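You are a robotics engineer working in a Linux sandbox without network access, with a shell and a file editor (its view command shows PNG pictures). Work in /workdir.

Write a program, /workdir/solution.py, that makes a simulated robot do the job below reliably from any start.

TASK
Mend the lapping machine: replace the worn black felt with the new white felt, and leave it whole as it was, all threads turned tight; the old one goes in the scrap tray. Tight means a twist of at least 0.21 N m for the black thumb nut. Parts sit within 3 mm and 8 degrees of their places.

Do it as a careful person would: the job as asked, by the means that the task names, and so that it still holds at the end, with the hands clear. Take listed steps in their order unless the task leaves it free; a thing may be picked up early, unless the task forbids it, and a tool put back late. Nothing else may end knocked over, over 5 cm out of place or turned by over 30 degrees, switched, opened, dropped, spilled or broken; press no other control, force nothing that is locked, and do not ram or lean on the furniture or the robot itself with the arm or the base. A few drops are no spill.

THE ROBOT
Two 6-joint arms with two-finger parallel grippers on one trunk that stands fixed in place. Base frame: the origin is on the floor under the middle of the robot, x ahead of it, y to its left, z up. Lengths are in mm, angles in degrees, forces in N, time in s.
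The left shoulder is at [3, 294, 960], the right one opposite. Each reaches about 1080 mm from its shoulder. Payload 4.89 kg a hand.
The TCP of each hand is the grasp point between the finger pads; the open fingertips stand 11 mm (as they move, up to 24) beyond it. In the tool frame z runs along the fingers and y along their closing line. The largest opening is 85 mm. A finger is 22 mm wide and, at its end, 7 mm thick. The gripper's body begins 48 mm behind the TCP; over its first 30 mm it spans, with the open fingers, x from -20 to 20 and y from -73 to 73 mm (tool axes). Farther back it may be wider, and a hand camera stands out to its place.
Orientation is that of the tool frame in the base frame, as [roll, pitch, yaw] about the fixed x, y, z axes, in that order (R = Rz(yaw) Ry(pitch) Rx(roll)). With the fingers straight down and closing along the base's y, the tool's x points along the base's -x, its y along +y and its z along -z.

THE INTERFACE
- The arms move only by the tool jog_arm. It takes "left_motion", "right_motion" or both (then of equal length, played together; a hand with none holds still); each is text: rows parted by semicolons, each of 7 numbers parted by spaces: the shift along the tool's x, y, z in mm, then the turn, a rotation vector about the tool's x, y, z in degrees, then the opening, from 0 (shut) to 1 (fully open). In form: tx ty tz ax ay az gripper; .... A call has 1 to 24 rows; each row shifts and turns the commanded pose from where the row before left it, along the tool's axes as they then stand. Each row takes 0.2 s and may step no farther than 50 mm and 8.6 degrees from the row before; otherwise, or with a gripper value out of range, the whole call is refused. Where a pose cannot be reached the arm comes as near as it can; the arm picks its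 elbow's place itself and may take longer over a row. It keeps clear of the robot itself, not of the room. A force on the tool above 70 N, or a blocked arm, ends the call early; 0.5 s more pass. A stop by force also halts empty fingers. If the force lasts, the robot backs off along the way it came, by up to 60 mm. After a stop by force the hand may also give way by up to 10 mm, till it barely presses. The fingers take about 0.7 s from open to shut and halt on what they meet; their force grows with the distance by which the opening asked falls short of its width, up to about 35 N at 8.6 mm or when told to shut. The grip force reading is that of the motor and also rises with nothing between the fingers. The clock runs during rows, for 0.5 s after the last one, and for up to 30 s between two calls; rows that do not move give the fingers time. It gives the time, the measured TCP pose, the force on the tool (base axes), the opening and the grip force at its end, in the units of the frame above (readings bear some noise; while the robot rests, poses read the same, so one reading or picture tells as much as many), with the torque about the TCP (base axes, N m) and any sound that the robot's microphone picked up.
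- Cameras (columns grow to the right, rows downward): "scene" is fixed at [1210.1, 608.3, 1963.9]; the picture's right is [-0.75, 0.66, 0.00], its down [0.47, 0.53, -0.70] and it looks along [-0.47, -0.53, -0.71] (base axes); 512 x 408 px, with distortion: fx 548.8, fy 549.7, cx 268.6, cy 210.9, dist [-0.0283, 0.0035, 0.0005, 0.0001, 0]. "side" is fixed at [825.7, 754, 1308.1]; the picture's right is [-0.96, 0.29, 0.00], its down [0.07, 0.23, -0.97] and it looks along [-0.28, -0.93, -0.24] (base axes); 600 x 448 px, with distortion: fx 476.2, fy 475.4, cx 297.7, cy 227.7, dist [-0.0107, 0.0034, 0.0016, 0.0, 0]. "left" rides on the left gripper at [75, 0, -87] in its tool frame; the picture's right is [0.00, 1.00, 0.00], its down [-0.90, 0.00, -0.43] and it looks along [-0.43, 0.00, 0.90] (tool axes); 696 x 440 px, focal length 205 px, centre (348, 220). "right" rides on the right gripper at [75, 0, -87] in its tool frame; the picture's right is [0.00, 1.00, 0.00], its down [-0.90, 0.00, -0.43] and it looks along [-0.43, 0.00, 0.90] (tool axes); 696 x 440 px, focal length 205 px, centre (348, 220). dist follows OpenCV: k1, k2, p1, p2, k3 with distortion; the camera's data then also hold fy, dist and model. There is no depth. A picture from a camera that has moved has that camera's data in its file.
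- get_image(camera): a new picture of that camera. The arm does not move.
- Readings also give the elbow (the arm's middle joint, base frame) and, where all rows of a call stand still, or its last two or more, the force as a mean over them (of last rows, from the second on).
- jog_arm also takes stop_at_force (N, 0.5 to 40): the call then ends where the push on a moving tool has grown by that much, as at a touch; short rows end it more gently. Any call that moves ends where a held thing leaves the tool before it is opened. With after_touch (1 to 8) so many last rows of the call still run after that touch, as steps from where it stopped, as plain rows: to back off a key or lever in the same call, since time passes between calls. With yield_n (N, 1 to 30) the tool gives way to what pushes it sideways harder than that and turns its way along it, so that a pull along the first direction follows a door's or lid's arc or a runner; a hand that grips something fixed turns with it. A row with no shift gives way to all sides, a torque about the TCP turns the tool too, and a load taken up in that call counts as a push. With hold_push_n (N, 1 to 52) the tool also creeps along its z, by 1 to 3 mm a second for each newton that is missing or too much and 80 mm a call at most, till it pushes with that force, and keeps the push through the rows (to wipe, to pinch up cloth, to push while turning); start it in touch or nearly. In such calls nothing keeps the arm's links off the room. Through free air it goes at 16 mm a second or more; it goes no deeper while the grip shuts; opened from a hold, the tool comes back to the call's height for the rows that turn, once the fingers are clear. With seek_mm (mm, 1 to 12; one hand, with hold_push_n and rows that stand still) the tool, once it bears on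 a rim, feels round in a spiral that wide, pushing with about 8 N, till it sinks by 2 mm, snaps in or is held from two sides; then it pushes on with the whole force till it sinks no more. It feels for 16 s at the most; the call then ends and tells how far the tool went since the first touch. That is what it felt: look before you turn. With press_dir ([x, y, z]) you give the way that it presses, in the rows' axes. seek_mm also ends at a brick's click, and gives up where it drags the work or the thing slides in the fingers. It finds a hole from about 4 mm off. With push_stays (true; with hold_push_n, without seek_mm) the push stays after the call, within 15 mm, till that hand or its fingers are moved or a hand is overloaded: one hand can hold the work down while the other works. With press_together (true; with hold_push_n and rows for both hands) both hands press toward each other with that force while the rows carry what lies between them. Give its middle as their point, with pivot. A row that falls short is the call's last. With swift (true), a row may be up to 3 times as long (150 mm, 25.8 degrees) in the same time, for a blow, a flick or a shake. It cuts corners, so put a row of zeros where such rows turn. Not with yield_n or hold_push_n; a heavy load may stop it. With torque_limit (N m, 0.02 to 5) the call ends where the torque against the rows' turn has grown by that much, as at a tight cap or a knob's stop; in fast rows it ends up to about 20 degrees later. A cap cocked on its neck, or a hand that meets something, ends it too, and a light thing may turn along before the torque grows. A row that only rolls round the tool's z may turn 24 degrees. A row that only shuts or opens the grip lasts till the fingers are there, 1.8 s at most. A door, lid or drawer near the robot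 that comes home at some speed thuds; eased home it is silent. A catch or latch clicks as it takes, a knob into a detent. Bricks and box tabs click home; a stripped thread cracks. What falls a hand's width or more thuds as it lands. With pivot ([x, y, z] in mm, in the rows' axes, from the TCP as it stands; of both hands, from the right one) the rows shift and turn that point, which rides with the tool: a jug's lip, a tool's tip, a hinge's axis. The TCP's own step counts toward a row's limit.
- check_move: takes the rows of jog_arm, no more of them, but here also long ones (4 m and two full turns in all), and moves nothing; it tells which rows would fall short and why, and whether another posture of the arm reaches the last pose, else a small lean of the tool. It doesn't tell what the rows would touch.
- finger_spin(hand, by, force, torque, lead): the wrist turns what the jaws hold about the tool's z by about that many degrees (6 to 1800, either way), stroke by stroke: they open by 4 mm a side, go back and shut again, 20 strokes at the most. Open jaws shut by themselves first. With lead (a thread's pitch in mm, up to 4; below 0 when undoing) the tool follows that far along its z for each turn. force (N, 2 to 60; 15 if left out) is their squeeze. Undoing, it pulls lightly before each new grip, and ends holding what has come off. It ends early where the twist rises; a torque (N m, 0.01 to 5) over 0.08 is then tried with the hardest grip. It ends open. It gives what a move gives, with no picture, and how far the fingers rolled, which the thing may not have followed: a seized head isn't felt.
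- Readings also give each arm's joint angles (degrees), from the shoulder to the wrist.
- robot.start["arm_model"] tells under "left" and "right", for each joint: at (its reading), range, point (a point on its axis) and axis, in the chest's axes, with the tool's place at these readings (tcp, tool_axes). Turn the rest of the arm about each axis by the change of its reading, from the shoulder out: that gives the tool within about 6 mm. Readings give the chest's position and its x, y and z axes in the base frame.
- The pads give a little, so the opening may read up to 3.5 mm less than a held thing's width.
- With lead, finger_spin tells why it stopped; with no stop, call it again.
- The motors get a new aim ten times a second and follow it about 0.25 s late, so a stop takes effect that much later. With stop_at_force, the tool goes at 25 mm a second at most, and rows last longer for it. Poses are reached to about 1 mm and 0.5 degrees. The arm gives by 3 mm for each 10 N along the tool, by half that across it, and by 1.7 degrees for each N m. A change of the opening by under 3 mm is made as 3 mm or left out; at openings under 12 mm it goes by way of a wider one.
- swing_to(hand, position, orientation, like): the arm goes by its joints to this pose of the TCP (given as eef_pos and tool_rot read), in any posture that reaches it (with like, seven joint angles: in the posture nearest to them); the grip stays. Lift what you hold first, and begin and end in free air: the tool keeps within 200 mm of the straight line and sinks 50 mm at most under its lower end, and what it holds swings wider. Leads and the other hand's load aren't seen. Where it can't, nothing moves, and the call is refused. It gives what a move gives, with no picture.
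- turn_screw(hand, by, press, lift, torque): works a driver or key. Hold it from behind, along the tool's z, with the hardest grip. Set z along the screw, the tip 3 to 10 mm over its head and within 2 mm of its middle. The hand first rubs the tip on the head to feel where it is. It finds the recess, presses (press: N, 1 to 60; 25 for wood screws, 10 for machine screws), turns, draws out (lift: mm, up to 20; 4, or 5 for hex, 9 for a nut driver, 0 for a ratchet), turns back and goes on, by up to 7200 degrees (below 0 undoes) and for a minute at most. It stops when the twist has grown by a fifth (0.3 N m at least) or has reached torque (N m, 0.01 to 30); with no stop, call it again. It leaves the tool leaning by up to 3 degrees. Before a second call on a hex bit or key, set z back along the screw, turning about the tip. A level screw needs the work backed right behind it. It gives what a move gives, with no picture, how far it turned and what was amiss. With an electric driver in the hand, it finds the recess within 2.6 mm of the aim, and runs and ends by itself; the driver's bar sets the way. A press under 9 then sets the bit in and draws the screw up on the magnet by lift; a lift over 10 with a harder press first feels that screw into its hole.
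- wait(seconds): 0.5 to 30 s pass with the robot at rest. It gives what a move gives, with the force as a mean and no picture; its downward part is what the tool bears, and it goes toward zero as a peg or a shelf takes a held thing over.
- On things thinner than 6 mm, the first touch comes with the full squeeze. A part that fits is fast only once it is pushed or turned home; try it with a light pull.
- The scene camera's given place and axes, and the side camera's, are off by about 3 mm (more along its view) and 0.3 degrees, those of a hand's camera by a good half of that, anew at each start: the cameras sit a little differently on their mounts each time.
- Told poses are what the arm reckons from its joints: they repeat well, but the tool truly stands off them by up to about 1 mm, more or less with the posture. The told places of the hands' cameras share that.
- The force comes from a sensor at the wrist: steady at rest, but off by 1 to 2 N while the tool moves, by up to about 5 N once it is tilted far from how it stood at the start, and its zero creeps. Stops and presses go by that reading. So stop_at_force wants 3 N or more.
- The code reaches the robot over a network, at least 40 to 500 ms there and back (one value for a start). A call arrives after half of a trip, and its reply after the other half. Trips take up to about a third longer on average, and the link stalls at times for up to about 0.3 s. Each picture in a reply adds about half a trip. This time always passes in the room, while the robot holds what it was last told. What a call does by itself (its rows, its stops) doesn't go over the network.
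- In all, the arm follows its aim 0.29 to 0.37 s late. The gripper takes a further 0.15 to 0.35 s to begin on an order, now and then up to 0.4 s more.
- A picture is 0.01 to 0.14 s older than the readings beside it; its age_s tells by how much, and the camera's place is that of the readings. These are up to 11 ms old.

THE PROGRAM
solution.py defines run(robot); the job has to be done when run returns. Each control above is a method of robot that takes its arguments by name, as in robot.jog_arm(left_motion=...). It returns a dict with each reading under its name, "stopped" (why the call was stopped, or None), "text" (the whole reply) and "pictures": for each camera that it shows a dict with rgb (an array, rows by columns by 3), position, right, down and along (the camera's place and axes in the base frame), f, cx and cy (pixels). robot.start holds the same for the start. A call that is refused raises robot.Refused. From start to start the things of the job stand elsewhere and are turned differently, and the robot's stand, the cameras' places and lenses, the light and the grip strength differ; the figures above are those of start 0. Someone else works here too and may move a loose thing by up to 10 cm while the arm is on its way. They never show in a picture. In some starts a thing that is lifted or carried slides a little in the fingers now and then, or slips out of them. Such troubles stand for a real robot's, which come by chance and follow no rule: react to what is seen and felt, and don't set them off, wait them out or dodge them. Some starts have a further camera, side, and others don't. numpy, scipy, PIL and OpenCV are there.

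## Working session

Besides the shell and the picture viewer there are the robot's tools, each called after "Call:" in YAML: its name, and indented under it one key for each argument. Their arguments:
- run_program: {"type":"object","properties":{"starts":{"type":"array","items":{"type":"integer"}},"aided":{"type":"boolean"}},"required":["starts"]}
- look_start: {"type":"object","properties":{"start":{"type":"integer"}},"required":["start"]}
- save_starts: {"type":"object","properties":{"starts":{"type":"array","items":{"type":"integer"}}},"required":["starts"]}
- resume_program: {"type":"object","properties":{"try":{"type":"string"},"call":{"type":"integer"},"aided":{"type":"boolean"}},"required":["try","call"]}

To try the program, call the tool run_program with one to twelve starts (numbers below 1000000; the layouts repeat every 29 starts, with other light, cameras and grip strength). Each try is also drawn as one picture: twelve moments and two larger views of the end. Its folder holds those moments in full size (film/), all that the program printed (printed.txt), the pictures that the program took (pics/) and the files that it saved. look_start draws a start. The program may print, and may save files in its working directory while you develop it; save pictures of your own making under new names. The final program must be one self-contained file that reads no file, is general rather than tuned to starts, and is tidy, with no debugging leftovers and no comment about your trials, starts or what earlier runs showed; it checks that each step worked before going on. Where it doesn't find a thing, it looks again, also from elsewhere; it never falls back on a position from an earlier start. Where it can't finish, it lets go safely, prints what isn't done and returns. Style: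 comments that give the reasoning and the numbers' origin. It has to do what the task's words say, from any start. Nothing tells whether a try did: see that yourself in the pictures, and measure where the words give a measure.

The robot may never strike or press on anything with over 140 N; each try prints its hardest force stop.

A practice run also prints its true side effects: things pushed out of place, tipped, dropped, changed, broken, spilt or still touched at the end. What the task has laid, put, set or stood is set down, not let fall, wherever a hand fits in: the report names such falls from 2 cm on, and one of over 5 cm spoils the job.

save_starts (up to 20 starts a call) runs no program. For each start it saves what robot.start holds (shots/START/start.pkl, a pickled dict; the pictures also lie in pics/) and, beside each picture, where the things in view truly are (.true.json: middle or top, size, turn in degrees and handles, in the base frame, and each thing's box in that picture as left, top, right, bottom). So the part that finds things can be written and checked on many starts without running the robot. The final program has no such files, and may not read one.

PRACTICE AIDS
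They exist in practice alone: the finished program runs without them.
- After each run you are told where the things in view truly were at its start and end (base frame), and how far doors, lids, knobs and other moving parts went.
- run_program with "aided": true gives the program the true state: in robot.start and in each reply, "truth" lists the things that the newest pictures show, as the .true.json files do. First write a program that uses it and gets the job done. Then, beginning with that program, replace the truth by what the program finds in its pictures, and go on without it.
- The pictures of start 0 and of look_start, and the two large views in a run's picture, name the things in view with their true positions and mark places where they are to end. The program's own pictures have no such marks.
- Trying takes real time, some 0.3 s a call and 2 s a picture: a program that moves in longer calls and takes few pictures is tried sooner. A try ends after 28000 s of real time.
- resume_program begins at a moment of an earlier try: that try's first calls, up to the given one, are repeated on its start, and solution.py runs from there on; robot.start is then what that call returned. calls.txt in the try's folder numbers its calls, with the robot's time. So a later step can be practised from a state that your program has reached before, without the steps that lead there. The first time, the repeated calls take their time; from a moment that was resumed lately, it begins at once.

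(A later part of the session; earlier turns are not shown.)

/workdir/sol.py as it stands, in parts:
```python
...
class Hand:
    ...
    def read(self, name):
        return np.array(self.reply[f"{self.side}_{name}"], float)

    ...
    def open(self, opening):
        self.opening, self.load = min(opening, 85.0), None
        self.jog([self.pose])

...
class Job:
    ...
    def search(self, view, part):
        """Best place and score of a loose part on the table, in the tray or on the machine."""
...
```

Call:
run_program:
  starts: [8,18,19,20,21,22,24,25,26,27,28,3]
  aided: true

```text
start 8: the program ran to its end; ended at 576 s after 310 calls; force stops 0; side effects: none; picture: runs/016_start8/film.png
truly, at the start (base frame, mm): lapping machine middle [739.0, -130.0, 1022.0], turned -90.0 degrees; white felt middle [676.0, -2.0, 947.0], turned -73.0 degrees; brass spacer middle [739.0, -130.0, 1044.0], turned -90.0 degrees; yellow cotton mop middle [739.0, -130.0, 1059.0], turned -90.0 degrees; clamp flange middle [739.0, -130.0, 1071.0], turned -90.0 degrees; black thumb nut middle [739.0, -130.0, 1083.0], turned -90.0 degrees; red spindle cap middle [739.0, -130.0, 1104.0], turned -90.0 degrees; worn black felt middle [739.0, -130.0, 1029.0], turned -90.0 degrees; scrap tray top [692.0, 172.0, 944.0], turned -71.0 degrees
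truly, at the end (base frame, mm): lapping machine middle [739.0, -130.0, 1022.0], turned -90.0 degrees; white felt middle [739.0, -130.0, 1029.0], turned -44.0 degrees; brass spacer middle [739.0, -130.0, 1044.0], turned -90.0 degrees; yellow cotton mop middle [738.0, -130.0, 1059.0], turned -90.0 degrees; clamp flange middle [738.0, -130.0, 1071.0], turned -90.0 degrees; black thumb nut middle [739.0, -130.0, 1083.0], turned 161.0 degrees; red spindle cap middle [739.0, -130.0, 1104.0], turned -90.0 degrees; worn black felt middle [692.0, 173.0, 951.0], turned -39.0 degrees; scrap tray top [692.0, 172.0, 944.0], turned -71.0 degrees; bench scale tare button middle [834.0, 10.0, 959.0], slid to -0.0 (shut 0.0, open 2.0); polishing cloth middle [908.0, -147.0, 941.0], its own corners [[808.0, -43.0, 941.0], [802.0, -241.0, 941.0], [1001.0, -247.0, 941.0], [1007.0, -50.0, 941.0]], 100% lying open; bench scale middle [920.0, 65.0, 949.0], turned -90.0 degrees; scrap tray middle [692.0, 172.0, 952.0], turned -71.0 degrees; order card middle [1075.0, -100.0, 941.0], its own corners [[1037.0, -152.0, 940.0], [1113.0, -152.0, 940.0], [1113.0, -48.0, 940.0], [1037.0, -48.0, 940.0]], 100% lying open; ink pad middle [885.0, 213.0, 948.0], turned -90.0 degrees
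truly, parts that move: bench scale tare button slides from 0 (shut) to 2 (open) mm: -0 at the start, -0 to -0 on the way, -0 at the end
calls 310

start 18: the program ran to its end; ended at 622 s after 339 calls; force stops 0; side effects: none; picture: runs/016_start18/film.png
truly, at the start (base frame, mm): lapping machine middle [693.0, -148.0, 1022.0], turned -113.0 degrees; white felt middle [768.0, 14.0, 947.0], turned -107.0 degrees; brass spacer middle [693.0, -148.0, 1044.0], turned -113.0 degrees; yellow cotton mop middle [693.0, -148.0, 1059.0], turned -113.0 degrees; clamp flange middle [693.0, -148.0, 1071.0], turned -113.0 degrees; black thumb nut middle [693.0, -148.0, 1083.0], turned -113.0 degrees; red spindle cap middle [693.0, -148.0, 1104.0], turned -113.0 degrees; worn black felt middle [693.0, -148.0, 1029.0], turned -113.0 degrees; scrap tray top [761.0, 145.0, 944.0], turned -100.0 degrees
truly, at the end (base frame, mm): lapping machine middle [693.0, -148.0, 1022.0], turned -113.0 degrees; white felt middle [693.0, -148.0, 1029.0], turned -113.0 degrees; brass spacer middle [693.0, -148.0, 1044.0], turned -110.0 degrees; yellow cotton mop middle [693.0, -148.0, 1059.0], turned -112.0 degrees; clamp flange middle [693.0, -148.0, 1071.0], turned -112.0 degrees; black thumb nut middle [693.0, -148.0, 1083.0], turned 146.0 degrees; red spindle cap middle [693.0, -148.0, 1104.0], turned -112.0 degrees; worn black felt middle [763.0, 146.0, 951.0], turned -93.0 degrees; scrap tray top [761.0, 145.0, 944.0], turned -100.0 degrees; bench scale tare button middle [884.0, 10.0, 959.0], slid to -0.0 (shut 0.0, open 2.0); polishing cloth middle [958.0, -147.0, 941.0], its own corners [[858.0, -43.0, 941.0], [852.0, -241.0, 941.0], [1051.0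, -247.0, 941.0], [1057.0, -50.0, 941.0]], 100% lying open; scrap tray middle [761.0, 145.0, 952.0], turned -100.0 degrees; bench scale middle [970.0, 65.0, 949.0], turned -90.0 degrees
truly, parts that move: bench scale tare button slides from 0 (shut) to 2 (open) mm: -0 at the start, -0 to -0 on the way, -0 at the end
the worn black felt has slipped out of the fingers; looking again
the red spindle cap lies where the hand cannot get at it; looking again
calls 339

start 19: the program ran to its end; ended at 734 s after 356 calls; force stops 0; side effects: none; picture: runs/016_start19/film.png
truly, at the start (base frame, mm): lapping machine middle [795.0, -148.0, 1022.0], turned -61.0 degrees; white felt middle [757.0, -22.0, 947.0], turned -89.0 degrees; brass spacer middle [795.0, -148.0, 1044.0], turned -61.0 degrees; yellow cotton mop middle [795.0, -148.0, 1059.0], turned -61.0 degrees; clamp flange middle [795.0, -148.0, 1071.0], turned -61.0 degrees; black thumb nut middle [795.0, -148.0, 1083.0], turned -61.0 degrees; red spindle cap middle [795.0, -148.0, 1104.0], turned -61.0 degrees; worn black felt middle [795.0, -148.0, 1029.0], turned -61.0 degrees; scrap tray top [822.0, 159.0, 944.0], turned -119.0 degrees
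truly, at the end (base frame, mm): lapping machine middle [795.0, -148.0, 1022.0], turned -61.0 degrees; white felt middle [795.0, -148.0, 1029.0], turned -78.0 degrees; brass spacer middle [796.0, -148.0, 1044.0], turned -63.0 degrees; yellow cotton mop middle [795.0, -148.0, 1059.0], turned -57.0 degrees; clamp flange middle [795.0, -148.0, 1071.0], turned -62.0 degrees; black thumb nut middle [795.0, -148.0, 1083.0], turned -157.0 degrees; red spindle cap middle [795.0, -148.0, 1104.0], turned -61.0 degrees; worn black felt middle [821.0, 158.0, 951.0], turned -52.0 degrees; scrap tray top [822.0, 159.0, 944.0], turned -119.0 degrees; bench scale tare button middle [984.0, 10.0, 959.0], slid to -0.0 (shut 0.0, open 2.0); polishing cloth middle [1057.0, -147.0, 941.0], its own corners [[958.0, -44.0, 941.0], [952.0, -241.0, 941.0], [1151.0, -247.0, 941.0], [1157.0, -50.0, 941.0]], 100% lying open; scrap tray middle [822.0, 159.0, 952.0], turned -119.0 degrees; bench scale middle [1070.0, 65.0, 949.0], turned -90.0 degrees
truly, parts that move: bench scale tare button slides from 0 (shut) to 2 (open) mm: -0 at the start, -0 to -0 on the way, -0 at the end
the yellow cotton mop did not go onto the spindle; looking again
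calls 356

start 20: the program ran to its end; ended at 621 s after 316 calls; force stops 0; side effects: none; picture: runs/016_start20/film.png
truly, at the start (base frame, mm): lapping machine middle [743.0, -226.0, 1022.0], turned -65.0 degrees; white felt middle [653.0, -61.0, 947.0], turned -73.0 degrees; brass spacer middle [743.0, -226.0, 1044.0], turned -65.0 degrees; yellow cotton mop middle [743.0, -226.0, 1059.0], turned -65.0 degrees; clamp flange middle [743.0, -226.0, 1071.0], turned -65.0 degrees; black thumb nut middle [743.0, -226.0, 1083.0], turned -65.0 degrees; red spindle cap middle [743.0, -226.0, 1104.0], turned -65.0 degrees; worn black felt middle [743.0, -226.0, 1029.0], turned -65.0 degrees; scrap tray top [730.0, 64.0, 944.0], turned -98.0 degrees
truly, at the end (base frame, mm): lapping machine middle [743.0, -226.0, 1022.0], turned -65.0 degrees; white felt middle [744.0, -226.0, 1029.0], turned -88.0 degrees; brass spacer middle [744.0, -226.0, 1044.0], turned -65.0 degrees; yellow cotton mop middle [744.0, -225.0, 1059.0], turned -68.0 degrees; clamp flange middle [744.0, -225.0, 1071.0], turned -58.0 degrees; black thumb nut middle [743.0, -226.0, 1083.0], turned -166.0 degrees; red spindle cap middle [743.0, -226.0, 1104.0], turned -64.0 degrees; worn black felt middle [734.0, 64.0, 951.0], turned -34.0 degrees; scrap tray top [730.0, 64.0, 944.0], turned -98.0 degrees; polishing cloth middle [958.0, -197.0, 941.0], its own corners [[858.0, -93.0, 941.0], [852.0, -291.0, 941.0], [1051.0, -297.0, 941.0], [1057.0, -100.0, 941.0]], 100% lying open; bench scale tare button middle [884.0, -40.0, 959.0], slid to -0.0 (shut 0.0, open 2.0); scrap tray middle [730.0, 64.0, 952.0], turned -98.0 degrees; bench scale middle [970.0, 15.0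, 949.0], turned -90.0 degrees; order card middle [1125.0, -150.0, 941.0], its own corners [[1087.0, -202.0, 940.0], [1163.0, -202.0, 940.0], [1163.0, -98.0, 940.0], [1087.0, -98.0, 940.0]], 100% lying open
truly, parts that move: bench scale tare button slides from 0 (shut) to 2 (open) mm: -0 at the start, -0 to -0 on the way, -0 at the end
calls 316

start 21: the program ran to its end; ended at 562 s after 315 calls; force stops 0; side effects: none; picture: runs/016_start21/film.png
truly, at the start (base frame, mm): lapping machine middle [756.0, -164.0, 1022.0], turned -117.0 degrees; white felt middle [742.0, 8.0, 947.0], turned -110.0 degrees; brass spacer middle [756.0, -164.0, 1044.0], turned -117.0 degrees; yellow cotton mop middle [756.0, -164.0, 1059.0], turned -117.0 degrees; clamp flange middle [756.0, -164.0, 1071.0], turned -117.0 degrees; black thumb nut middle [756.0, -164.0, 1083.0], turned -117.0 degrees; red spindle cap middle [756.0, -164.0, 1104.0], turned -117.0 degrees; worn black felt middle [756.0, -164.0, 1029.0], turned -117.0 degrees; scrap tray top [759.0, 166.0, 944.0], turned -71.0 degrees
truly, at the end (base frame, mm): lapping machine middle [756.0, -164.0, 1022.0], turned -117.0 degrees; white felt middle [757.0, -164.0, 1029.0], turned -144.0 degrees; brass spacer middle [757.0, -164.0, 1044.0], turned -117.0 degrees; yellow cotton mop middle [757.0, -164.0, 1059.0], turned -115.0 degrees; clamp flange middle [757.0, -164.0, 1071.0], turned -117.0 degrees; black thumb nut middle [756.0, -164.0, 1083.0], turned 139.0 degrees; red spindle cap middle [756.0, -164.0, 1104.0], turned -117.0 degrees; worn black felt middle [763.0, 168.0, 951.0], turned -66.0 degrees; scrap tray top [759.0, 166.0, 944.0], turned -71.0 degrees; bench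 scale tare button middle [934.0, 10.0, 959.0], slid to -0.0 (shut 0.0, open 2.0); polishing cloth middle [1007.0, -147.0, 941.0], its own corners [[908.0, -44.0, 941.0], [902.0, -241.0, 941.0], [1101.0, -247.0, 941.0], [1107.0, -50.0, 941.0]], 100% lying open; scrap tray middle [759.0, 166.0, 952.0], turned -71.0 degrees; bench scale middle [1020.0, 65.0, 949.0], turned -90.0 degrees
truly, parts that move: bench scale tare button slides from 0 (shut) to 2 (open) mm: -0 at the start, -0 to -0 on the way, -0 at the end; top drawer slides from 0 (shut) to 475 (open) mm: 0 at the start, 0 to 0 on the way, 0 at the end
calls 315

start 22: the program ran to its end; ended at 633 s after 322 calls; force stops 0; side effects: none; picture: runs/016_start22/film.png
truly, at the start (base frame, mm): lapping machine middle [748.0, -224.0, 1022.0], turned -84.0 degrees; white felt middle [689.0, -44.0, 947.0], turned -92.0 degrees; brass spacer middle [748.0, -224.0, 1044.0], turned -84.0 degrees; yellow cotton mop middle [748.0, -224.0, 1059.0], turned -84.0 degrees; clamp flange middle [748.0, -224.0, 1071.0], turned -84.0 degrees; black thumb nut middle [748.0, -224.0, 1083.0], turned -84.0 degrees; red spindle cap middle [748.0, -224.0, 1104.0], turned -84.0 degrees; worn black felt middle [748.0, -224.0, 1029.0], turned -84.0 degrees; scrap tray top [795.0, 94.0, 944.0], turned -75.0 degrees
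truly, at the end (base frame, mm): lapping machine middle [748.0, -224.0, 1022.0], turned -84.0 degrees; white felt middle [747.0, -224.0, 1029.0], turned -114.0 degrees; brass spacer middle [748.0, -224.0, 1044.0], turned -84.0 degrees; yellow cotton mop middle [747.0, -224.0, 1059.0], turned -84.0 degrees; clamp flange middle [747.0, -224.0, 1071.0], turned -83.0 degrees; black thumb nut middle [748.0, -224.0, 1083.0], turned 178.0 degrees; red spindle cap middle [748.0, -224.0, 1104.0], turned -81.0 degrees; worn black felt middle [794.0, 93.0, 951.0], turned -33.0 degrees; scrap tray top [795.0, 94.0, 944.0], turned -75.0 degrees; bench scale tare button middle [934.0, -40.0, 959.0], slid to -0.0 (shut 0.0, open 2.0); polishing cloth middle [1008.0, -197.0, 941.0], its own corners [[908.0, -93.0, 941.0], [902.0, -291.0, 941.0], [1101.0, -297.0, 941.0], [1107.0, -100.0, 941.0]], 100% lying open; scrap tray middle [795.0, 94.0, 952.0], turned -75.0 degrees; bench scale middle [1020.0, 15.0, 949.0], turned -90.0 degrees
truly, parts that move: bench scale tare button slides from 0 (shut) to 2 (open) mm: -0 at the start, -0 to -0 on the way, -0 at the end; second drawer slides from 0 (shut) to 475 (open) mm: 0 at the start, 0 to 0 on the way, 0 at the end
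the white felt is not where it was; looking again
calls 322

start 24: the program ran to its end; ended at 621 s after 326 calls; force stops 0; side effects: none; picture: runs/016_start24/film.png
truly, at the start (base frame, mm): lapping machine middle [704.0, -274.0, 1022.0], turned -115.0 degrees; white felt middle [777.0, -98.0, 947.0], turned -104.0 degrees; brass spacer middle [704.0, -274.0, 1044.0], turned -115.0 degrees; yellow cotton mop middle [704.0, -274.0, 1059.0], turned -115.0 degrees; clamp flange middle [704.0, -274.0, 1071.0], turned -115.0 degrees; black thumb nut middle [704.0, -274.0, 1083.0], turned -115.0 degrees; red spindle cap middle [704.0, -274.0, 1104.0], turned -115.0 degrees; worn black felt middle [704.0, -274.0, 1029.0], turned -115.0 degrees; scrap tray top [681.0, 25.0, 944.0], turned -67.0 degrees; scrap tray middle [681.0, 25.0, 952.0], turned -67.0 degrees
truly, at the end (base frame, mm): lapping machine middle [704.0, -274.0, 1022.0], turned -115.0 degrees; white felt middle [704.0, -274.0, 1029.0], turned -117.0 degrees; brass spacer middle [705.0, -274.0, 1044.0], turned -78.0 degrees; yellow cotton mop middle [705.0, -274.0, 1059.0], turned -117.0 degrees; clamp flange middle [705.0, -274.0, 1071.0], turned -121.0 degrees; black thumb nut middle [704.0, -274.0, 1083.0], turned 147.0 degrees; red spindle cap middle [704.0, -274.0, 1104.0], turned -115.0 degrees; worn black felt middle [679.0, 23.0, 951.0], turned -51.0 degrees; scrap tray top [681.0, 25.0, 944.0], turned -67.0 degrees; bench scale tare button middle [884.0, -90.0, 959.0], slid to -0.0 (shut 0.0, open 2.0); polishing cloth middle [958.0, -247.0, 941.0], its own corners [[858.0, -143.0, 941.0], [852.0, -341.0, 941.0], [1051.0, -347.0, 941.0], [1057.0, -150.0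, 941.0]], 100% lying open; scrap tray middle [681.0, 25.0, 952.0], turned -67.0 degrees; bench scale middle [970.0, -35.0, 949.0], turned -90.0 degrees
truly, parts that move: bench scale tare button slides from 0 (shut) to 2 (open) mm: -0 at the start, -0 to -0 on the way, -0 at the end; second drawer slides from 0 (shut) to 475 (open) mm: 0 at the start, 0 to 0 on the way, 0 at the end
the brass spacer is not where it was; looking again
calls 326

start 25: the program ran to its end; ended at 584 s after 310 calls; force stops 0; side effects: none; picture: runs/016_start25/film.png
truly, at the start (base frame, mm): lapping machine middle [668.0, -266.0, 1022.0], turned -84.0 degrees; white felt middle [691.0, -91.0, 947.0], turned -92.0 degrees; brass spacer middle [668.0, -266.0, 1044.0], turned -84.0 degrees; yellow cotton mop middle [668.0, -266.0, 1059.0], turned -84.0 degrees; clamp flange middle [668.0, -266.0, 1071.0], turned -84.0 degrees; black thumb nut middle [668.0, -266.0, 1083.0], turned -84.0 degrees; red spindle cap middle [668.0, -266.0, 1104.0], turned -84.0 degrees; worn black felt middle [668.0, -266.0, 1029.0], turned -84.0 degrees; scrap tray top [726.0, 79.0, 944.0], turned -86.0 degrees
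truly, at the end (base frame, mm): lapping machine middle [668.0, -266.0, 1022.0], turned -84.0 degrees; white felt middle [668.0, -266.0, 1029.0], turned -107.0 degrees; brass spacer middle [668.0, -266.0, 1044.0], turned -83.0 degrees; yellow cotton mop middle [668.0, -266.0, 1059.0], turned -83.0 degrees; clamp flange middle [668.0, -266.0, 1071.0], turned -83.0 degrees; black thumb nut middle [668.0, -266.0, 1083.0], turned 177.0 degrees; red spindle cap middle [668.0, -266.0, 1104.0], turned -80.0 degrees; worn black felt middle [724.0, 76.0, 951.0], turned -38.0 degrees; scrap tray top [726.0, 79.0, 944.0], turned -86.0 degrees; bench scale tare button middle [834.0, -90.0, 959.0], slid to -0.0 (shut 0.0, open 2.0); polishing cloth middle [907.0, -247.0, 941.0], its own corners [[808.0, -144.0, 941.0], [802.0, -341.0, 941.0], [1001.0, -347.0, 941.0], [1007.0, -150.0, 941.0]], 100% lying open; bench scale middle [920.0, -35.0, 949.0], turned -90.0 degrees; scrap tray middle [726.0, 79.0, 952.0], turned -86.0 degrees
truly, parts that move: bench scale tare button slides from 0 (shut) to 2 (open) mm: -0 at the start, -0 to -0 on the way, -0 at the end
calls 310

start 26: the program ran to its end; ended at 534 s after 313 calls; force stops 0; side effects: none; picture: runs/016_start26/film.png
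truly, at the start (base frame, mm): lapping machine middle [767.0, -128.0, 1022.0], turned -84.0 degrees; white felt middle [757.0, -12.0, 947.0], turned -113.0 degrees; brass spacer middle [767.0, -128.0, 1044.0], turned -84.0 degrees; yellow cotton mop middle [767.0, -128.0, 1059.0], turned -84.0 degrees; clamp flange middle [767.0, -128.0, 1071.0], turned -84.0 degrees; black thumb nut middle [767.0, -128.0, 1083.0], turned -84.0 degrees; red spindle cap middle [767.0, -128.0, 1104.0], turned -84.0 degrees; worn black felt middle [767.0, -128.0, 1029.0], turned -84.0 degrees; scrap tray top [723.0, 118.0, 944.0], turned -99.0 degrees
truly, at the end (base frame, mm): lapping machine middle [767.0, -128.0, 1022.0], turned -84.0 degrees; white felt middle [767.0, -128.0, 1029.0], turned -56.0 degrees; brass spacer middle [767.0, -128.0, 1044.0], turned -87.0 degrees; yellow cotton mop middle [767.0, -128.0, 1059.0], turned -85.0 degrees; clamp flange middle [767.0, -128.0, 1071.0], turned -84.0 degrees; black thumb nut middle [767.0, -128.0, 1083.0], turned 172.0 degrees; red spindle cap middle [767.0, -128.0, 1104.0], turned -86.0 degrees; worn black felt middle [723.0, 116.0, 951.0], turned -66.0 degrees; scrap tray top [723.0, 118.0, 944.0], turned -99.0 degrees; bench scale tare button middle [884.0, -40.0, 959.0], slid to -0.0 (shut 0.0, open 2.0); polishing cloth middle [957.0, -197.0, 941.0], its own corners [[858.0, -94.0, 941.0], [852.0, -291.0, 941.0], [1051.0, -297.0, 941.0], [1057.0, -100.0, 941.0]], 100% lying open; bench scale middle [970.0, 15.0, 949.0], turned -90.0 degrees; scrap tray middle [723.0, 118.0, 952.0], turned -99.0 degrees; ink pad middle [935.0, 163.0, 948.0], turned -90.0 degrees; order card middle [1125.0, -150.0, 941.0], its own corners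 [[1087.0, -203.0, 940.0], [1163.0, -203.0, 940.0], [1163.0, -98.0, 940.0], [1087.0, -98.0, 940.0]], 100% lying open
truly, parts that move: bench scale tare button slides from 0 (shut) to 2 (open) mm: -0 at the start, -0 to -0 on the way, -0 at the end; top drawer slides from 0 (shut) to 475 (open) mm: 0 at the start, 0 to 0 on the way, 0 at the end
calls 313

start 27: the program ran to its end; ended at 582 s after 313 calls; force stops 0; side effects: none; picture: runs/016_start27/film.png
truly, at the start (base frame, mm): lapping machine middle [775.0, -97.0, 1022.0], turned -108.0 degrees; white felt middle [796.0, 12.0, 947.0], turned -111.0 degrees; brass spacer middle [775.0, -97.0, 1044.0], turned -108.0 degrees; yellow cotton mop middle [775.0, -97.0, 1059.0], turned -108.0 degrees; clamp flange middle [775.0, -97.0, 1071.0], turned -108.0 degrees; black thumb nut middle [775.0, -97.0, 1083.0], turned -108.0 degrees; red spindle cap middle [775.0, -97.0, 1104.0], turned -108.0 degrees; worn black felt middle [775.0, -97.0, 1029.0], turned -108.0 degrees; scrap tray top [698.0, 182.0, 944.0], turned -94.0 degrees
truly, at the end (base frame, mm): lapping machine middle [775.0, -97.0, 1022.0], turned -108.0 degrees; white felt middle [776.0, -96.0, 1029.0], turned -32.0 degrees; brass spacer middle [775.0, -97.0, 1044.0], turned -108.0 degrees; yellow cotton mop middle [775.0, -97.0, 1059.0], turned -111.0 degrees; clamp flange middle [775.0, -97.0, 1071.0], turned -108.0 degrees; black thumb nut middle [775.0, -97.0, 1083.0], turned 150.0 degrees; red spindle cap middle [775.0, -97.0, 1104.0], turned -107.0 degrees; worn black felt middle [704.0, 184.0, 951.0], turned -78.0 degrees; scrap tray top [698.0, 182.0, 944.0], turned -94.0 degrees; bench scale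 tare button middle [934.0, 10.0, 959.0], slid to -0.0 (shut 0.0, open 2.0); polishing cloth middle [1007.0, -147.0, 941.0], its own corners [[908.0, -44.0, 941.0], [902.0, -241.0, 941.0], [1101.0, -247.0, 941.0], [1107.0, -50.0, 941.0]], 100% lying open; bench scale middle [1020.0, 65.0, 949.0], turned -90.0 degrees; scrap tray middle [698.0, 182.0, 952.0], turned -94.0 degrees; ink pad middle [985.0, 213.0, 948.0], turned -90.0 degrees; order card middle [1175.0, -100.0, 941.0], its own corners [[1137.0, -153.0, 940.0], [1213.0, -153.0, 940.0], [1213.0, -48.0, 940.0], [1137.0, -48.0, 940.0]], 100% lying open
truly, parts that move: bench scale tare button slides from 0 (shut) to 2 (open) mm: -0 at the start, -0 to -0 on the way, -0 at the end
calls 313

start 28: the program ran to its end; ended at 591 s after 315 calls; force stops 0; side effects: none; picture: runs/016_start28/film.png
truly, at the start (base frame, mm): lapping machine middle [764.0, -139.0, 1022.0], turned -97.0 degrees; white felt middle [707.0, -37.0, 947.0], turned -72.0 degrees; brass spacer middle [764.0, -139.0, 1044.0], turned -97.0 degrees; yellow cotton mop middle [764.0, -139.0, 1059.0], turned -97.0 degrees; clamp flange middle [764.0, -139.0, 1071.0], turned -97.0 degrees; black thumb nut middle [764.0, -139.0, 1083.0], turned -97.0 degrees; red spindle cap middle [764.0, -139.0, 1104.0], turned -97.0 degrees; worn black felt middle [764.0, -139.0, 1029.0], turned -97.0 degrees; scrap tray top [753.0, 177.0, 944.0], turned -115.0 degrees
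truly, at the end (base frame, mm): lapping machine middle [764.0, -139.0, 1022.0], turned -97.0 degrees; white felt middle [764.0, -140.0, 1029.0], turned -24.0 degrees; brass spacer middle [764.0, -139.0, 1044.0], turned -97.0 degrees; yellow cotton mop middle [764.0, -139.0, 1059.0], turned -97.0 degrees; clamp flange middle [764.0, -139.0, 1071.0], turned -97.0 degrees; black thumb nut middle [764.0, -139.0, 1083.0], turned 160.0 degrees; red spindle cap middle [764.0, -139.0, 1104.0], turned -97.0 degrees; worn black felt middle [755.0, 178.0, 951.0], turned -86.0 degrees; scrap tray top [753.0, 177.0, 944.0], turned -115.0 degrees; bench scale tare button middle [884.0, 10.0, 959.0], slid to -0.0 (shut 0.0, open 2.0); polishing cloth middle [957.0, -147.0, 941.0], its own corners [[858.0, -44.0, 941.0], [852.0, -241.0, 941.0], [1051.0, -247.0, 941.0], [1057.0, -50.0, 941.0]], 100% lying open; bench scale middle [970.0, 65.0, 949.0], turned -90.0 degrees; scrap tray middle [753.0, 177.0, 952.0], turned -115.0 degrees; order card middle [1125.0, -100.0, 941.0], its own corners [[1087.0, -153.0, 940.0], [1163.0, -153.0, 940.0], [1163.0, -48.0, 940.0], [1087.0, -48.0, 940.0]], 100% lying open; ink pad middle [935.0, 213.0, 948.0], turned -90.0 degrees
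truly, parts that move: bench scale tare button slides from 0 (shut) to 2 (open) mm: -0 at the start, -0 to -0 on the way, -0 at the end
calls 315

start 3: the program ran to its end; ended at 676 s after 321 calls; force stops 0; side effects: none; picture: runs/016_start3/film.png
truly, at the start (base frame, mm): lapping machine middle [832.0, -235.0, 1022.0], turned -72.0 degrees; white felt middle [806.0, -46.0, 947.0], turned -83.0 degrees; brass spacer middle [832.0, -235.0, 1044.0], turned -72.0 degrees; yellow cotton mop middle [832.0, -235.0, 1059.0], turned -72.0 degrees; clamp flange middle [832.0, -235.0, 1071.0], turned -72.0 degrees; black thumb nut middle [832.0, -235.0, 1083.0], turned -72.0 degrees; red spindle cap middle [832.0, -235.0, 1104.0], turned -72.0 degrees; worn black felt middle [832.0, -235.0, 1029.0], turned -72.0 degrees; scrap tray top [760.0, 87.0, 944.0], turned -92.0 degrees
truly, at the end (base frame, mm): lapping machine middle [832.0, -235.0, 1022.0], turned -72.0 degrees; white felt middle [831.0, -235.0, 1029.0], turned -98.0 degrees; brass spacer middle [832.0, -234.0, 1044.0], turned -75.0 degrees; yellow cotton mop middle [831.0, -235.0, 1059.0], turned -70.0 degrees; clamp flange middle [831.0, -234.0, 1071.0], turned -73.0 degrees; black thumb nut middle [832.0, -235.0, 1083.0], turned -179.0 degrees; red spindle cap middle [832.0, -235.0, 1104.0], turned -75.0 degrees; worn black felt middle [761.0, 86.0, 951.0], turned -29.0 degrees; scrap tray top [760.0, 87.0, 944.0], turned -92.0 degrees; polishing cloth middle [1058.0, -197.0, 941.0], its own corners [[958.0, -93.0, 941.0], [952.0, -291.0, 941.0], [1151.0, -297.0, 941.0], [1157.0, -100.0, 941.0]], 100% lying open; bench scale tare button middle [984.0, -40.0,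 959.0], slid to -0.0 (shut 0.0, open 2.0); scrap tray middle [760.0, 87.0, 952.0], turned -92.0 degrees; bench scale middle [1070.0, 15.0, 949.0], turned -90.0 degrees
truly, parts that move: bench scale tare button slides from 0 (shut) to 2 (open) mm: -0 at the start, -0 to -0 on the way, -0 at the end
calls 321
```

```bash
cd /workdir; show(){ n=$(grep -n '^!!' runs/$1/log.txt | head -1 | cut -d: -f1); sed -n "$((n-$2)),$((n+$3))p" runs/$1/log.txt | grep -v -E "= route|check_machine|find_round plate" | cut -c1-210; }; echo == 18; show 016_start18 16 50
```

```text
== 18
  = find_round spacer 940.00 [620. -60. 940.] 12 -> ([620.5 -60.1 940. ] 0.50) (0.0s)
> bring worn scrap
> take_off worn
> go_over_spindle [ 8.08  0.   23.1 ] 30
   #150 t264 r5  [613.3, -97.4, 1103.7] j6 8 F [0.0, 0.4, -0.5] Mz 0.04 w 72.8  
   #151 t266 r5  [680.3, -149.0, 1142.2] j6 1 F [-0.9, -0.5, -0.6] Mz 0.07 w 72.8  
   #152 t267 r2  [689.6, -149.1, 1146.2] j6 0 F [-0.5, -0.6, -0.7] Mz 0.1 w 72.8  
   #153 look right
   #154 t272 r21 {'stop_at_force': 5} [689.1, -148.6, 1046.5] j6 0 F [-0.4, -0.1, -1.0] Mz 0.09 w 72.8  
   #155 t274 r1  [689.1, -148.7, 1046.6] j6 0 F [-0.6, -0.3, -1.0] Mz 0.1 w 57.3  
   #156 t276 r16 {'stop_at_force': 14} [688.8, -148.7, 1077.3] j6 0 F [-0.3, -0.4, -0.8] Mz 0.09 w 40.5 hand): the held thing left the tool; the comma 
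   #157 t278 r1  [688.6, -149.0, 1077.8] j6 0 F [-0.6, -0.4, -1.1] Mz 0.08 w 71.5  
!! take_off the worn black felt has slipped out of the fingers
> back_off
   #158 t281 r15 {'stop_at_force': 12} [689.2, -149.2, 1148.6] j6 0 F [-0.9, -0.1, -1.2] Mz 0.05 w 71.5  
> survey None
   #159 t284 r7  [623.4, -22.5, 1154.2] j6 -0 F [-0.1, 0.1, -0.3] Mz 0.04 w 71.5  
   #160 look right
  = find_tray -> ([764. 146.] 80.00 0.68) (1.4s)
  = find_round white 940.00 [769.5  14.8 940. ] 6 -> ([769.3  14.8 940. ] 0.60) (0.0s)
  = find_round cap 940.00 [ 820.7 -200.3  940. ] 6 -> ([ 822.2 -201.2  940. ] 0.32) (0.0s)
  = find_round nut 940.00 [812.2 -69.9 940. ] 6 -> ([814.4 -69.7 940. ] 0.26) (0.0s)
> search . nut
  = find_round nut 940.00 -> ([881.3  23.9 940. ] 0.39) (1.5s)
  = find_round nut 944.00 -> ([812.3 183.2 944. ] 0.42) (0.1s)
  = find_round nut 1004.00 -> ([ 705.8 -194.5 1004. ] 0.36) (0.1s)
  = find_round nut 1083.50 [ 693.76 -148.26] 1.50 -> (None 0.00) (0.0s)
  = search -> ([812.3 183.2 944. ] 0.42) (1.8s)
  = find_round flange 940.00 [700.6 -10.5 940. ] 6 -> ([699.7 -10.3 940. ] 0.58) (0.0s)
  = find_round mop 940.00 [650.4  59.8 940. ] 6 -> ([650.5  59.5 940. ] 0.72) (0.0s)
  = find_round spacer 940.00 [620.5 -60.1 940. ] 6 -> ([620.9 -60.3 940. ] 0.58) (0.0s)
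   #161 t289 r6  [520.2, 94.2, 1154.5] j6 -0 F [0.4, -0.3, -0.4] Mz 0.01 w 71.5  
   #162 look right
  = find_tray -> ([764. 146.] 80.00 0.67) (1.6s)
  = find_round white 940.00 [769.5  14.8 940. ] 6 -> ([770.2  14.5 940. ] 0.61) (0.0s)
  = find_round cap 940.00 [ 820.7 -200.3  940. ] 6 -> ([ 824.7 -201.   940. ] 0.18) (0.0s)
> search . cap
  = find_round cap 940.00 -> ([822.5 146.5 940. ] 0.29) (0.1s)
  = find_round cap 944.00 -> ([720.3 195.1 944. ] 0.43) (0.1s)
  = find_round cap 1004.00 -> ([ 741.3 -144.8 1004. ] 0.11) (0.0s)
  = find_round cap 1096.00 [ 693.76 -148.26] 1.50 -> (None 0.00) (0.0s)
  = search -> ([720.3 195.1 944. ] 0.43) (0.3s)
  = find_round nut 940.00 [812.2 -69.9 940. ] 6 -> ([815.3 -70.6 940. ] 0.45) (0.0s)
  = find_round flange 940.00 [700.6 -10.5 940. ] 6 -> ([701.4 -10.6 940. ] 0.59) (0.0s)
  = find_round mop 940.00 [650.4  59.8 940. ] 6 -> ([651.3  59.5 940. ] 0.72) (0.0s)
  = find_round spacer 940.00 [620.5 -60.1 940. ] 6 -> ([621.1 -60.3 940. ] 0.56) (0.0s)
> take_off worn
> go_over_spindle [ 8.08  0.   23.1 ] 30
   #163 t295 r11  [689.3, -149.1, 1146.5] j6 0 F [-1.3, -0.2, -1.3] Mz 0.06 w 71.5  
   #164 look right
   #165 t300 r21 {'stop_at_force': 5} [689.0, -149.5, 1046.2] j6 0 F [-1.2, -1.0, -0.9] Mz 0.13 w 71.5  
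```

```bash
cd /workdir && show(){ n=$(grep -n '^!!' runs/$1/log.txt | head -1 | cut -d: -f1); sed -n "$((n-$2)),$((n+$3))p" runs/$1/log.txt | grep -v -E "= route|check_machine|find_round plate" | cut -c1-230; }; echo == 19; show 016_start19 42 3; echo == 22; show 016_start22 12 40 | grep -v "^   #"
```

```text
== 19
   #201 t407 r6  [879.1, 9.1, 1004.4] j6 -6 F [-0.1, 0.1, 0.2] Mz 0.0 w 72.4  
   #202 look right
  = find_round mop 940.00 [880.9  10.2 940. ] 12 -> ([881.   10.4 940. ] 0.55) (0.0s)
   #203 t410 r9 {'stop_at_force': 5} [879.4, 8.8, 962.8] j6 -6 F [0.1, -0.2, 0.2] Mz 0.01 w 72.4  
   #204 t413 r1  [879.4, 8.7, 962.8] j6 -6 F [0.2, 0.1, -0.1] Mz 0.0 w 57.2  
   #205 t414 r3  [879.5, 8.6, 1004.4] j6 -6 F [-0.4, 0.0, -0.3] Mz -0.02 w 57.2  
> fit mop
> go_over_spindle [ 3.75  0.   23.11] 15.00
   #206 t417 r7  [802.7, -98.6, 1142.0] j6 10 F [0.3, -0.1, -0.2] Mz 0.01 w 57.2  
   #207 t418 r2  [794.7, -108.3, 1155.4] j6 20 F [-0.5, -0.4, -0.4] Mz 0.0 w 57.2  
   #208 t420 r4  [791.9, -147.5, 1145.0] j6 0 F [-0.1, 0.3, 0.0] Mz 0.0 w 57.2  
   #209 look right
      TRUE yellow cotton mop [794.0, -148.0, 1129.0] yaw -67.0 tilt 1
   #210 t423 r8 {'stop_at_force': 4} [792.8, -148.7, 1125.2] j6 0 F [1.3, 0.4, 2.8] Mz -0.01 w 57.2  
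   #211 t425 r8 {'stop_at_force': 7} [793.1, -148.4, 1110.2] j6 0 F [0.0, 0.1, -0.2] Mz -0.01 w 57.2 hand): the force on the tool changed by as muc 
   #212 t426 r5 {'stop_at_force': 7} [793.0, -148.6, 1108.5] j6 0 F [0.8, 0.1, -1.0] Mz -0.01 w 57.2 hand): the force on the tool changed by as muc 
   #213 t428 r5 {'stop_at_force': 7} [792.9, -148.3, 1107.0] j6 0 F [0.5, 0.0, -0.7] Mz -0.01 w 57.2 hand): the force on the tool changed by as muc 
   #214 t429 r4 {'stop_at_force': 7} [792.9, -148.6, 1103.9] j6 0 F [0.3, 0.5, 0.4] Mz 0.0 w 57.2 hand): the force on the tool changed by as muc 
   #215 t431 r4 {'stop_at_force': 7} [792.9, -148.6, 1101.7] j6 0 F [-0.5, -0.1, -0.4] Mz 0.0 w 57.2 hand): the force on the tool changed by as muc 
   #216 t432 r16 {'stop_at_force': 5} [792.8, -148.6, 1101.5] j6 0 F [0.3, 0.0, 0.2] Mz 0.03 w 57.2 hand): the force on the tool changed by as muc 
   #217 t433 r16 {'stop_at_force': 5} [792.8, -148.6, 1101.3] j6 0 F [0.1, 0.2, -0.3] Mz 0.01 w 57.2 hand): the force on the tool changed by as muc 
> back_off
   #218 t436 r10 {'stop_at_force': 12} [792.2, -149.1, 1148.0] j6 0 F [-0.1, 0.4, -0.5] Mz -0.01 w 57.2  
> park mop
> plan_parking mop
  = parking mop (15.00) [ 3.75  0.   23.11] () -> [737.64 -20.03 963.3    0.69  15.  ] (0.3s)
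   #219 t439 r3  [768.9, -113.5, 1152.0] j6 1 F [0.2, 0.0, -0.1] Mz 0.01 w 57.2  
   #220 t441 r4  [757.4, -75.3, 1106.2] j6 -3 F [0.2, -0.3, 0.1] Mz 0.01 w 57.2  
   #221 t442 r5  [737.7, -20.1, 1005.3] j6 21 F [0.0, -0.6, -0.3] Mz 0.03 w 57.2  
> set_down mop [737.64 -20.03 963.3    0.69  15.  ]
   #222 t445 r6 {'stop_at_force': 6} [738.1, -20.2, 977.5] j6 21 F [-0.4, -0.5, 0.7] Mz 0.04 w 57.2  
   #223 t448 r10 {'stop_at_force': 4} [737.6, -19.7, 963.0] j6 21 F [0.2, 0.4, 0.2] Mz 0.01 w 57.2  hand): the force on the tool changed by as mu 
   #224 t449 r1  [737.6, -19.7, 963.0] j6 21 F [0.0, 0.3, -0.2] Mz 0.0 w 71.6  
   #225 t451 r3  [737.4, -19.7, 1004.6] j6 21 F [0.3, 0.2, -0.1] Mz -0.01 w 71.6  
   #226 look right
      TRUE yellow cotton mop [739.0, -20.0, 947.0] yaw -77.0 tilt 0
  = find_round mop 940.00 [740. -20. 940.] 12 -> ([739.4 -19.  940. ] 0.55) (0.0s)
!! fit the yellow cotton mop did not go onto the spindle
> back_off
   #227 t452 r1 {'stop_at_force': 12} [737.5, -19.8, 1008.1] j6 21 F [0.1, -0.4, -0.2] Mz 0.01 w 71.6  
> survey mop
== 22
      TRUE worn black felt [794.0, 93.0, 951.0] yaw -33.0 tilt 0
  = find_round worn 944.00 [796.  92. 944.] 12 -> ([796.8  92.9 944. ] 0.36) (0.0s)
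> bring white fit
> pick white
> table_grip white
  = table_grip -> [684.73 -46.77 964.04  20.24  30.  ] (0.0s)
      TRUE white felt [670.0, 16.0, 947.0] yaw -93.0 tilt 0
  = find_round white 940.00 [689.  -45.2 940. ] 12 -> ([691.5 -30.7 940. ] 0.13) (0.0s)
!! pick the white felt is not where it was
> back_off
> survey white
      TRUE white felt [671.0, 13.0, 947.0] yaw -93.0 tilt 0
  = find_tray -> ([796.  92.] 15.00 0.38) (1.6s)
  = find_round cap 940.00 [ 870.7 -180.1  940. ] 6 -> (None 0.00) (0.0s)
> search . cap
  = find_round cap 940.00 -> ([857.2  79.4 940. ] 0.22) (0.1s)
  = find_round cap 944.00 -> ([756.6  44.5 944. ] 0.33) (0.1s)
  = find_round cap 1004.00 -> (None 0.00) (0.0s)
  = find_round cap 1096.00 [ 748.21 -225.47] 1.50 -> (None 0.00) (0.0s)
  = search -> ([756.6  44.5 944. ] 0.33) (0.3s)
  = find_round nut 940.00 [752.1 -80.  940. ] 6 -> ([751.4 -80.5 940. ] 0.72) (0.0s)
  = find_round flange 940.00 [ 841.6 -119.7  940. ] 6 -> ([ 840.3 -119.8  940. ] 0.52) (0.0s)
  = find_round mop 940.00 [810.7 -39.9 940. ] 6 -> ([809.8 -40.6 940. ] 0.65) (0.0s)
  = find_round spacer 940.00 [ 711.  -120.5  940. ] 6 -> ([ 710.5 -120.8  940. ] 0.48) (0.0s)
  = find_round worn 944.00 [796.8  92.9 944. ] 6 -> ([794.7  96.4 944. ] 0.08) (0.0s)
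> search . worn
  = find_round worn 940.00 -> ([951.9  80.9 940. ] 0.38) (1.4s)
  = find_round worn 944.00 -> ([774.4 117.1 944. ] 0.40) (0.1s)
  = find_round worn 1004.00 -> ([ 761.6 -176.5 1004. ] 0.18) (0.0s)
  = find_round worn 1022.00 [ 748.21 -225.47] 1.50 -> ([ 752.21 -227.27 1022.  ] 0.17) (0.0s)
  = search -> ([774.4 117.1 944. ] 0.40) (1.6s)
> search . white
  = find_round white 940.00 -> ([672.   10.4 940. ] 0.58) (0.6s)
  = find_round white 944.00 -> ([860.5  58.5 944. ] 0.16) (0.0s)
  = find_round white 1004.00 -> ([ 786.3 -186.9 1004. ] 0.17) (0.0s)
  = find_round white 1022.00 [ 748.21 -225.47] 1.50 -> (None 0.00) (0.0s)
  = search -> ([672.   10.4 940. ] 0.58) (0.8s)
```

```bash
cd /workdir && show(){ n=$(grep -n '^!!' runs/$1/log.txt | head -1 | cut -d: -f1); sed -n "$((n-$2)),$((n+$3))p" runs/$1/log.txt | grep -v -E "= route|check_machine|find_round plate" | cut -c1-200; }; echo == 24; show 016_start24 6 70 | grep -E "TRUE|spacer"; echo; echo "== 19 second attempt"; awk '/^> fit mop/{n++} n==2' runs/016_start19/log.txt | grep -E "^   #|TRUE" | head -12 | cut -c1-150;  grep -A3 -E "^21[0-7]" runs/016_start19/calls.txt | cut -c1-200 | head -12
```

```text
== 24
      TRUE brass spacer [817.0, -284.0, 948.0] yaw -111.0 tilt 0
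  = find_round spacer 940.00 [ 818.9 -220.2  940. ] 12 -> (None 0.00) (0.0s)
!! pick the brass spacer is not where it was
> survey spacer
      TRUE brass spacer [817.0, -292.0, 948.0] yaw -110.0 tilt 0
> search . spacer
  = find_round spacer 940.00 -> ([ 810.9 -290.6  940. ] 0.29) (0.1s)
  = find_round spacer 944.00 -> ([622.1  53.5 944. ] 0.04) (0.0s)
  = find_round spacer 1004.00 -> ([ 760.1 -258.4 1004. ] 0.06) (0.0s)
  = find_round spacer 1036.00 [ 704.24 -273.79] 1.50 -> (None 0.00) (0.0s)
> search . spacer
  = find_round spacer 940.00 -> ([ 568.3 -256.4  940. ] 0.15) (0.2s)
  = find_round spacer 944.00 -> (None 0.00) (0.0s)
  = find_round spacer 1004.00 -> ([ 753.5 -295.8 1004. ] 0.01) (0.0s)
  = find_round spacer 1036.00 [ 704.24 -273.79] 1.50 -> (None 0.00) (0.0s)

== 19 second attempt
   #248 t518 r5  [749.9, -85.6, 1125.7] j6 12 F [-0.2, 0.0, -0.1] Mz -0.01 w 58.0  
   #249 t519 r3  [768.0, -119.3, 1152.5] j6 6 F [-0.3, 0.4, 0.6] Mz -0.02 w 58.0  
   #250 t521 r3  [794.4, -147.7, 1142.5] j6 -0 F [-0.7, 0.7, 0.3] Mz -0.02 w 58.0  
   #251 look right
      TRUE yellow cotton mop [795.0, -148.0, 1128.0] yaw -57.0 tilt 0
   #252 t524 r8 {'stop_at_force': 4} [794.4, -147.3, 1121.8] j6 -0 F [-1.0, 0.3, 0.4] Mz -0.02 w 58.0  
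   #253 t526 r8 {'stop_at_force': 7} [794.2, -147.8, 1085.6] j6 -0 F [-0.2, 0.6, 0.8] Mz -0.02 w 58.0  
   #254 t529 r9 {'stop_at_force': 5} [794.3, -147.8, 1073.6] j6 -0 F [-0.1, 0.0, 1.3] Mz -0.01 w 58.0 hand): the force on the tool changed by as muc 
   #255 t531 r1  [794.3, -147.8, 1073.6] j6 -0 F [-0.4, 0.2, 1.0] Mz -0.01 w 72.4  
   #256 t533 r4  [794.2, -147.5, 1142.9] j6 -0 F [-0.8, 0.3, 0.5] Mz 0.0 w 72.4  
   #257 look right
      TRUE yellow cotton mop [795.0, -148.0, 1059.0] yaw -57.0 tilt 0
210 423.1 s jog_arm
211 425.0 s jog_arm
212 426.4 s jog_arm
213 427.9 s jog_arm
214 429.3 s jog_arm
215 430.7 s jog_arm
216 432.0 s jog_arm
217 433.4 s jog_arm
218 436.2 s jog_arm
219 438.9 s jog_arm
220 440.7 s jog_arm
```

```bash
cd /workdir && cat > t11.py <<'E'
import glob,re,sys
# count the force-stopped feel calls in each fit, and slides
for f in sorted(glob.glob('runs/%s_start*/log.txt'%sys.argv[1])):
    t=open(f).read(); out=[]
    for blk in re.split(r'\n(?=> fit )',t)[1:]:
        name=blk.split('\n')[0][6:]; blk=re.split(r'\n> (?:bring|screw_down|back_off)',blk)[0]
        s=''
        for l in blk.split('\n'):
            if 'seek_mm' in l: s+=' S%.0f'%float(re.search(r'\[[^\]]*, ([\d.]+)\] j6',l)[1])
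            elif 'stop_at_force' in l and 'changed' in l: s+=' %.0f'%float(re.search(r'\[[^\]]*, ([\d.]+)\] j6',l)[1])
        out.append(name+s)
    print(f.split('/')[1][4:],' | '.join(out))
E
python3 t11.py 016
```

```text
start18 white 1047 | spacer 1062 | mop 1073 | flange 1127 1090 | nut 1129 1128 S1109 1109 | cap 1129 S1122
start19 white 1046 | spacer 1062 | mop 1110 1108 1107 1104 1102 1102 1101 | mop 1074 | flange 1091 | nut 1128 1128 S1108 1108 | cap 1130 1129 S1122
start20 white 1128 1127 1127 S1047 1046 | spacer 1062 | mop 1124 1094 1073 | flange 1091 | nut 1109 | cap S1123
start21 white 1128 1128 S1048 1046 | spacer 1131 1101 1064 | mop 1125 1096 1075 | flange 1090 | nut 1109 | cap S1122
start22 white 1075 1062 1046 | spacer 1063 | mop 1073 | flange 1127 1127 S1090 1090 | nut 1128 1128 S1108 1108 | cap S1122
start24 white 1063 | spacer 1063 | mop 1124 1095 1073 | flange 1127 1127 S1090 1090 | nut 1108 | cap S1122
start25 white 1046 | spacer 1063 | mop 1073 | flange 1090 | nut 1128 1128 S1108 1108 | cap S1122
start26 white 1046 | spacer 1062 | mop 1095 1073 | flange 1091 | nut 1108 | cap S1122
start27 white 1127 1046 | spacer 1063 | mop 1073 | flange 1091 | nut 1108 | cap S1122
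start28 white 1047 | spacer 1062 | mop 1074 | flange 1090 | nut 1109 | cap S1122
start3 white 1131 1131 S1051 1051 1051 | spacer 1062 | mop 1126 1078 1076 | flange 1128 1127 S1090 1090 | nut 1129 1129 S1108 1108 | cap S1122
start8 white 1046 | spacer 1063 | mop 1073 | flange 1090 | nut 1109 | cap S1122
```

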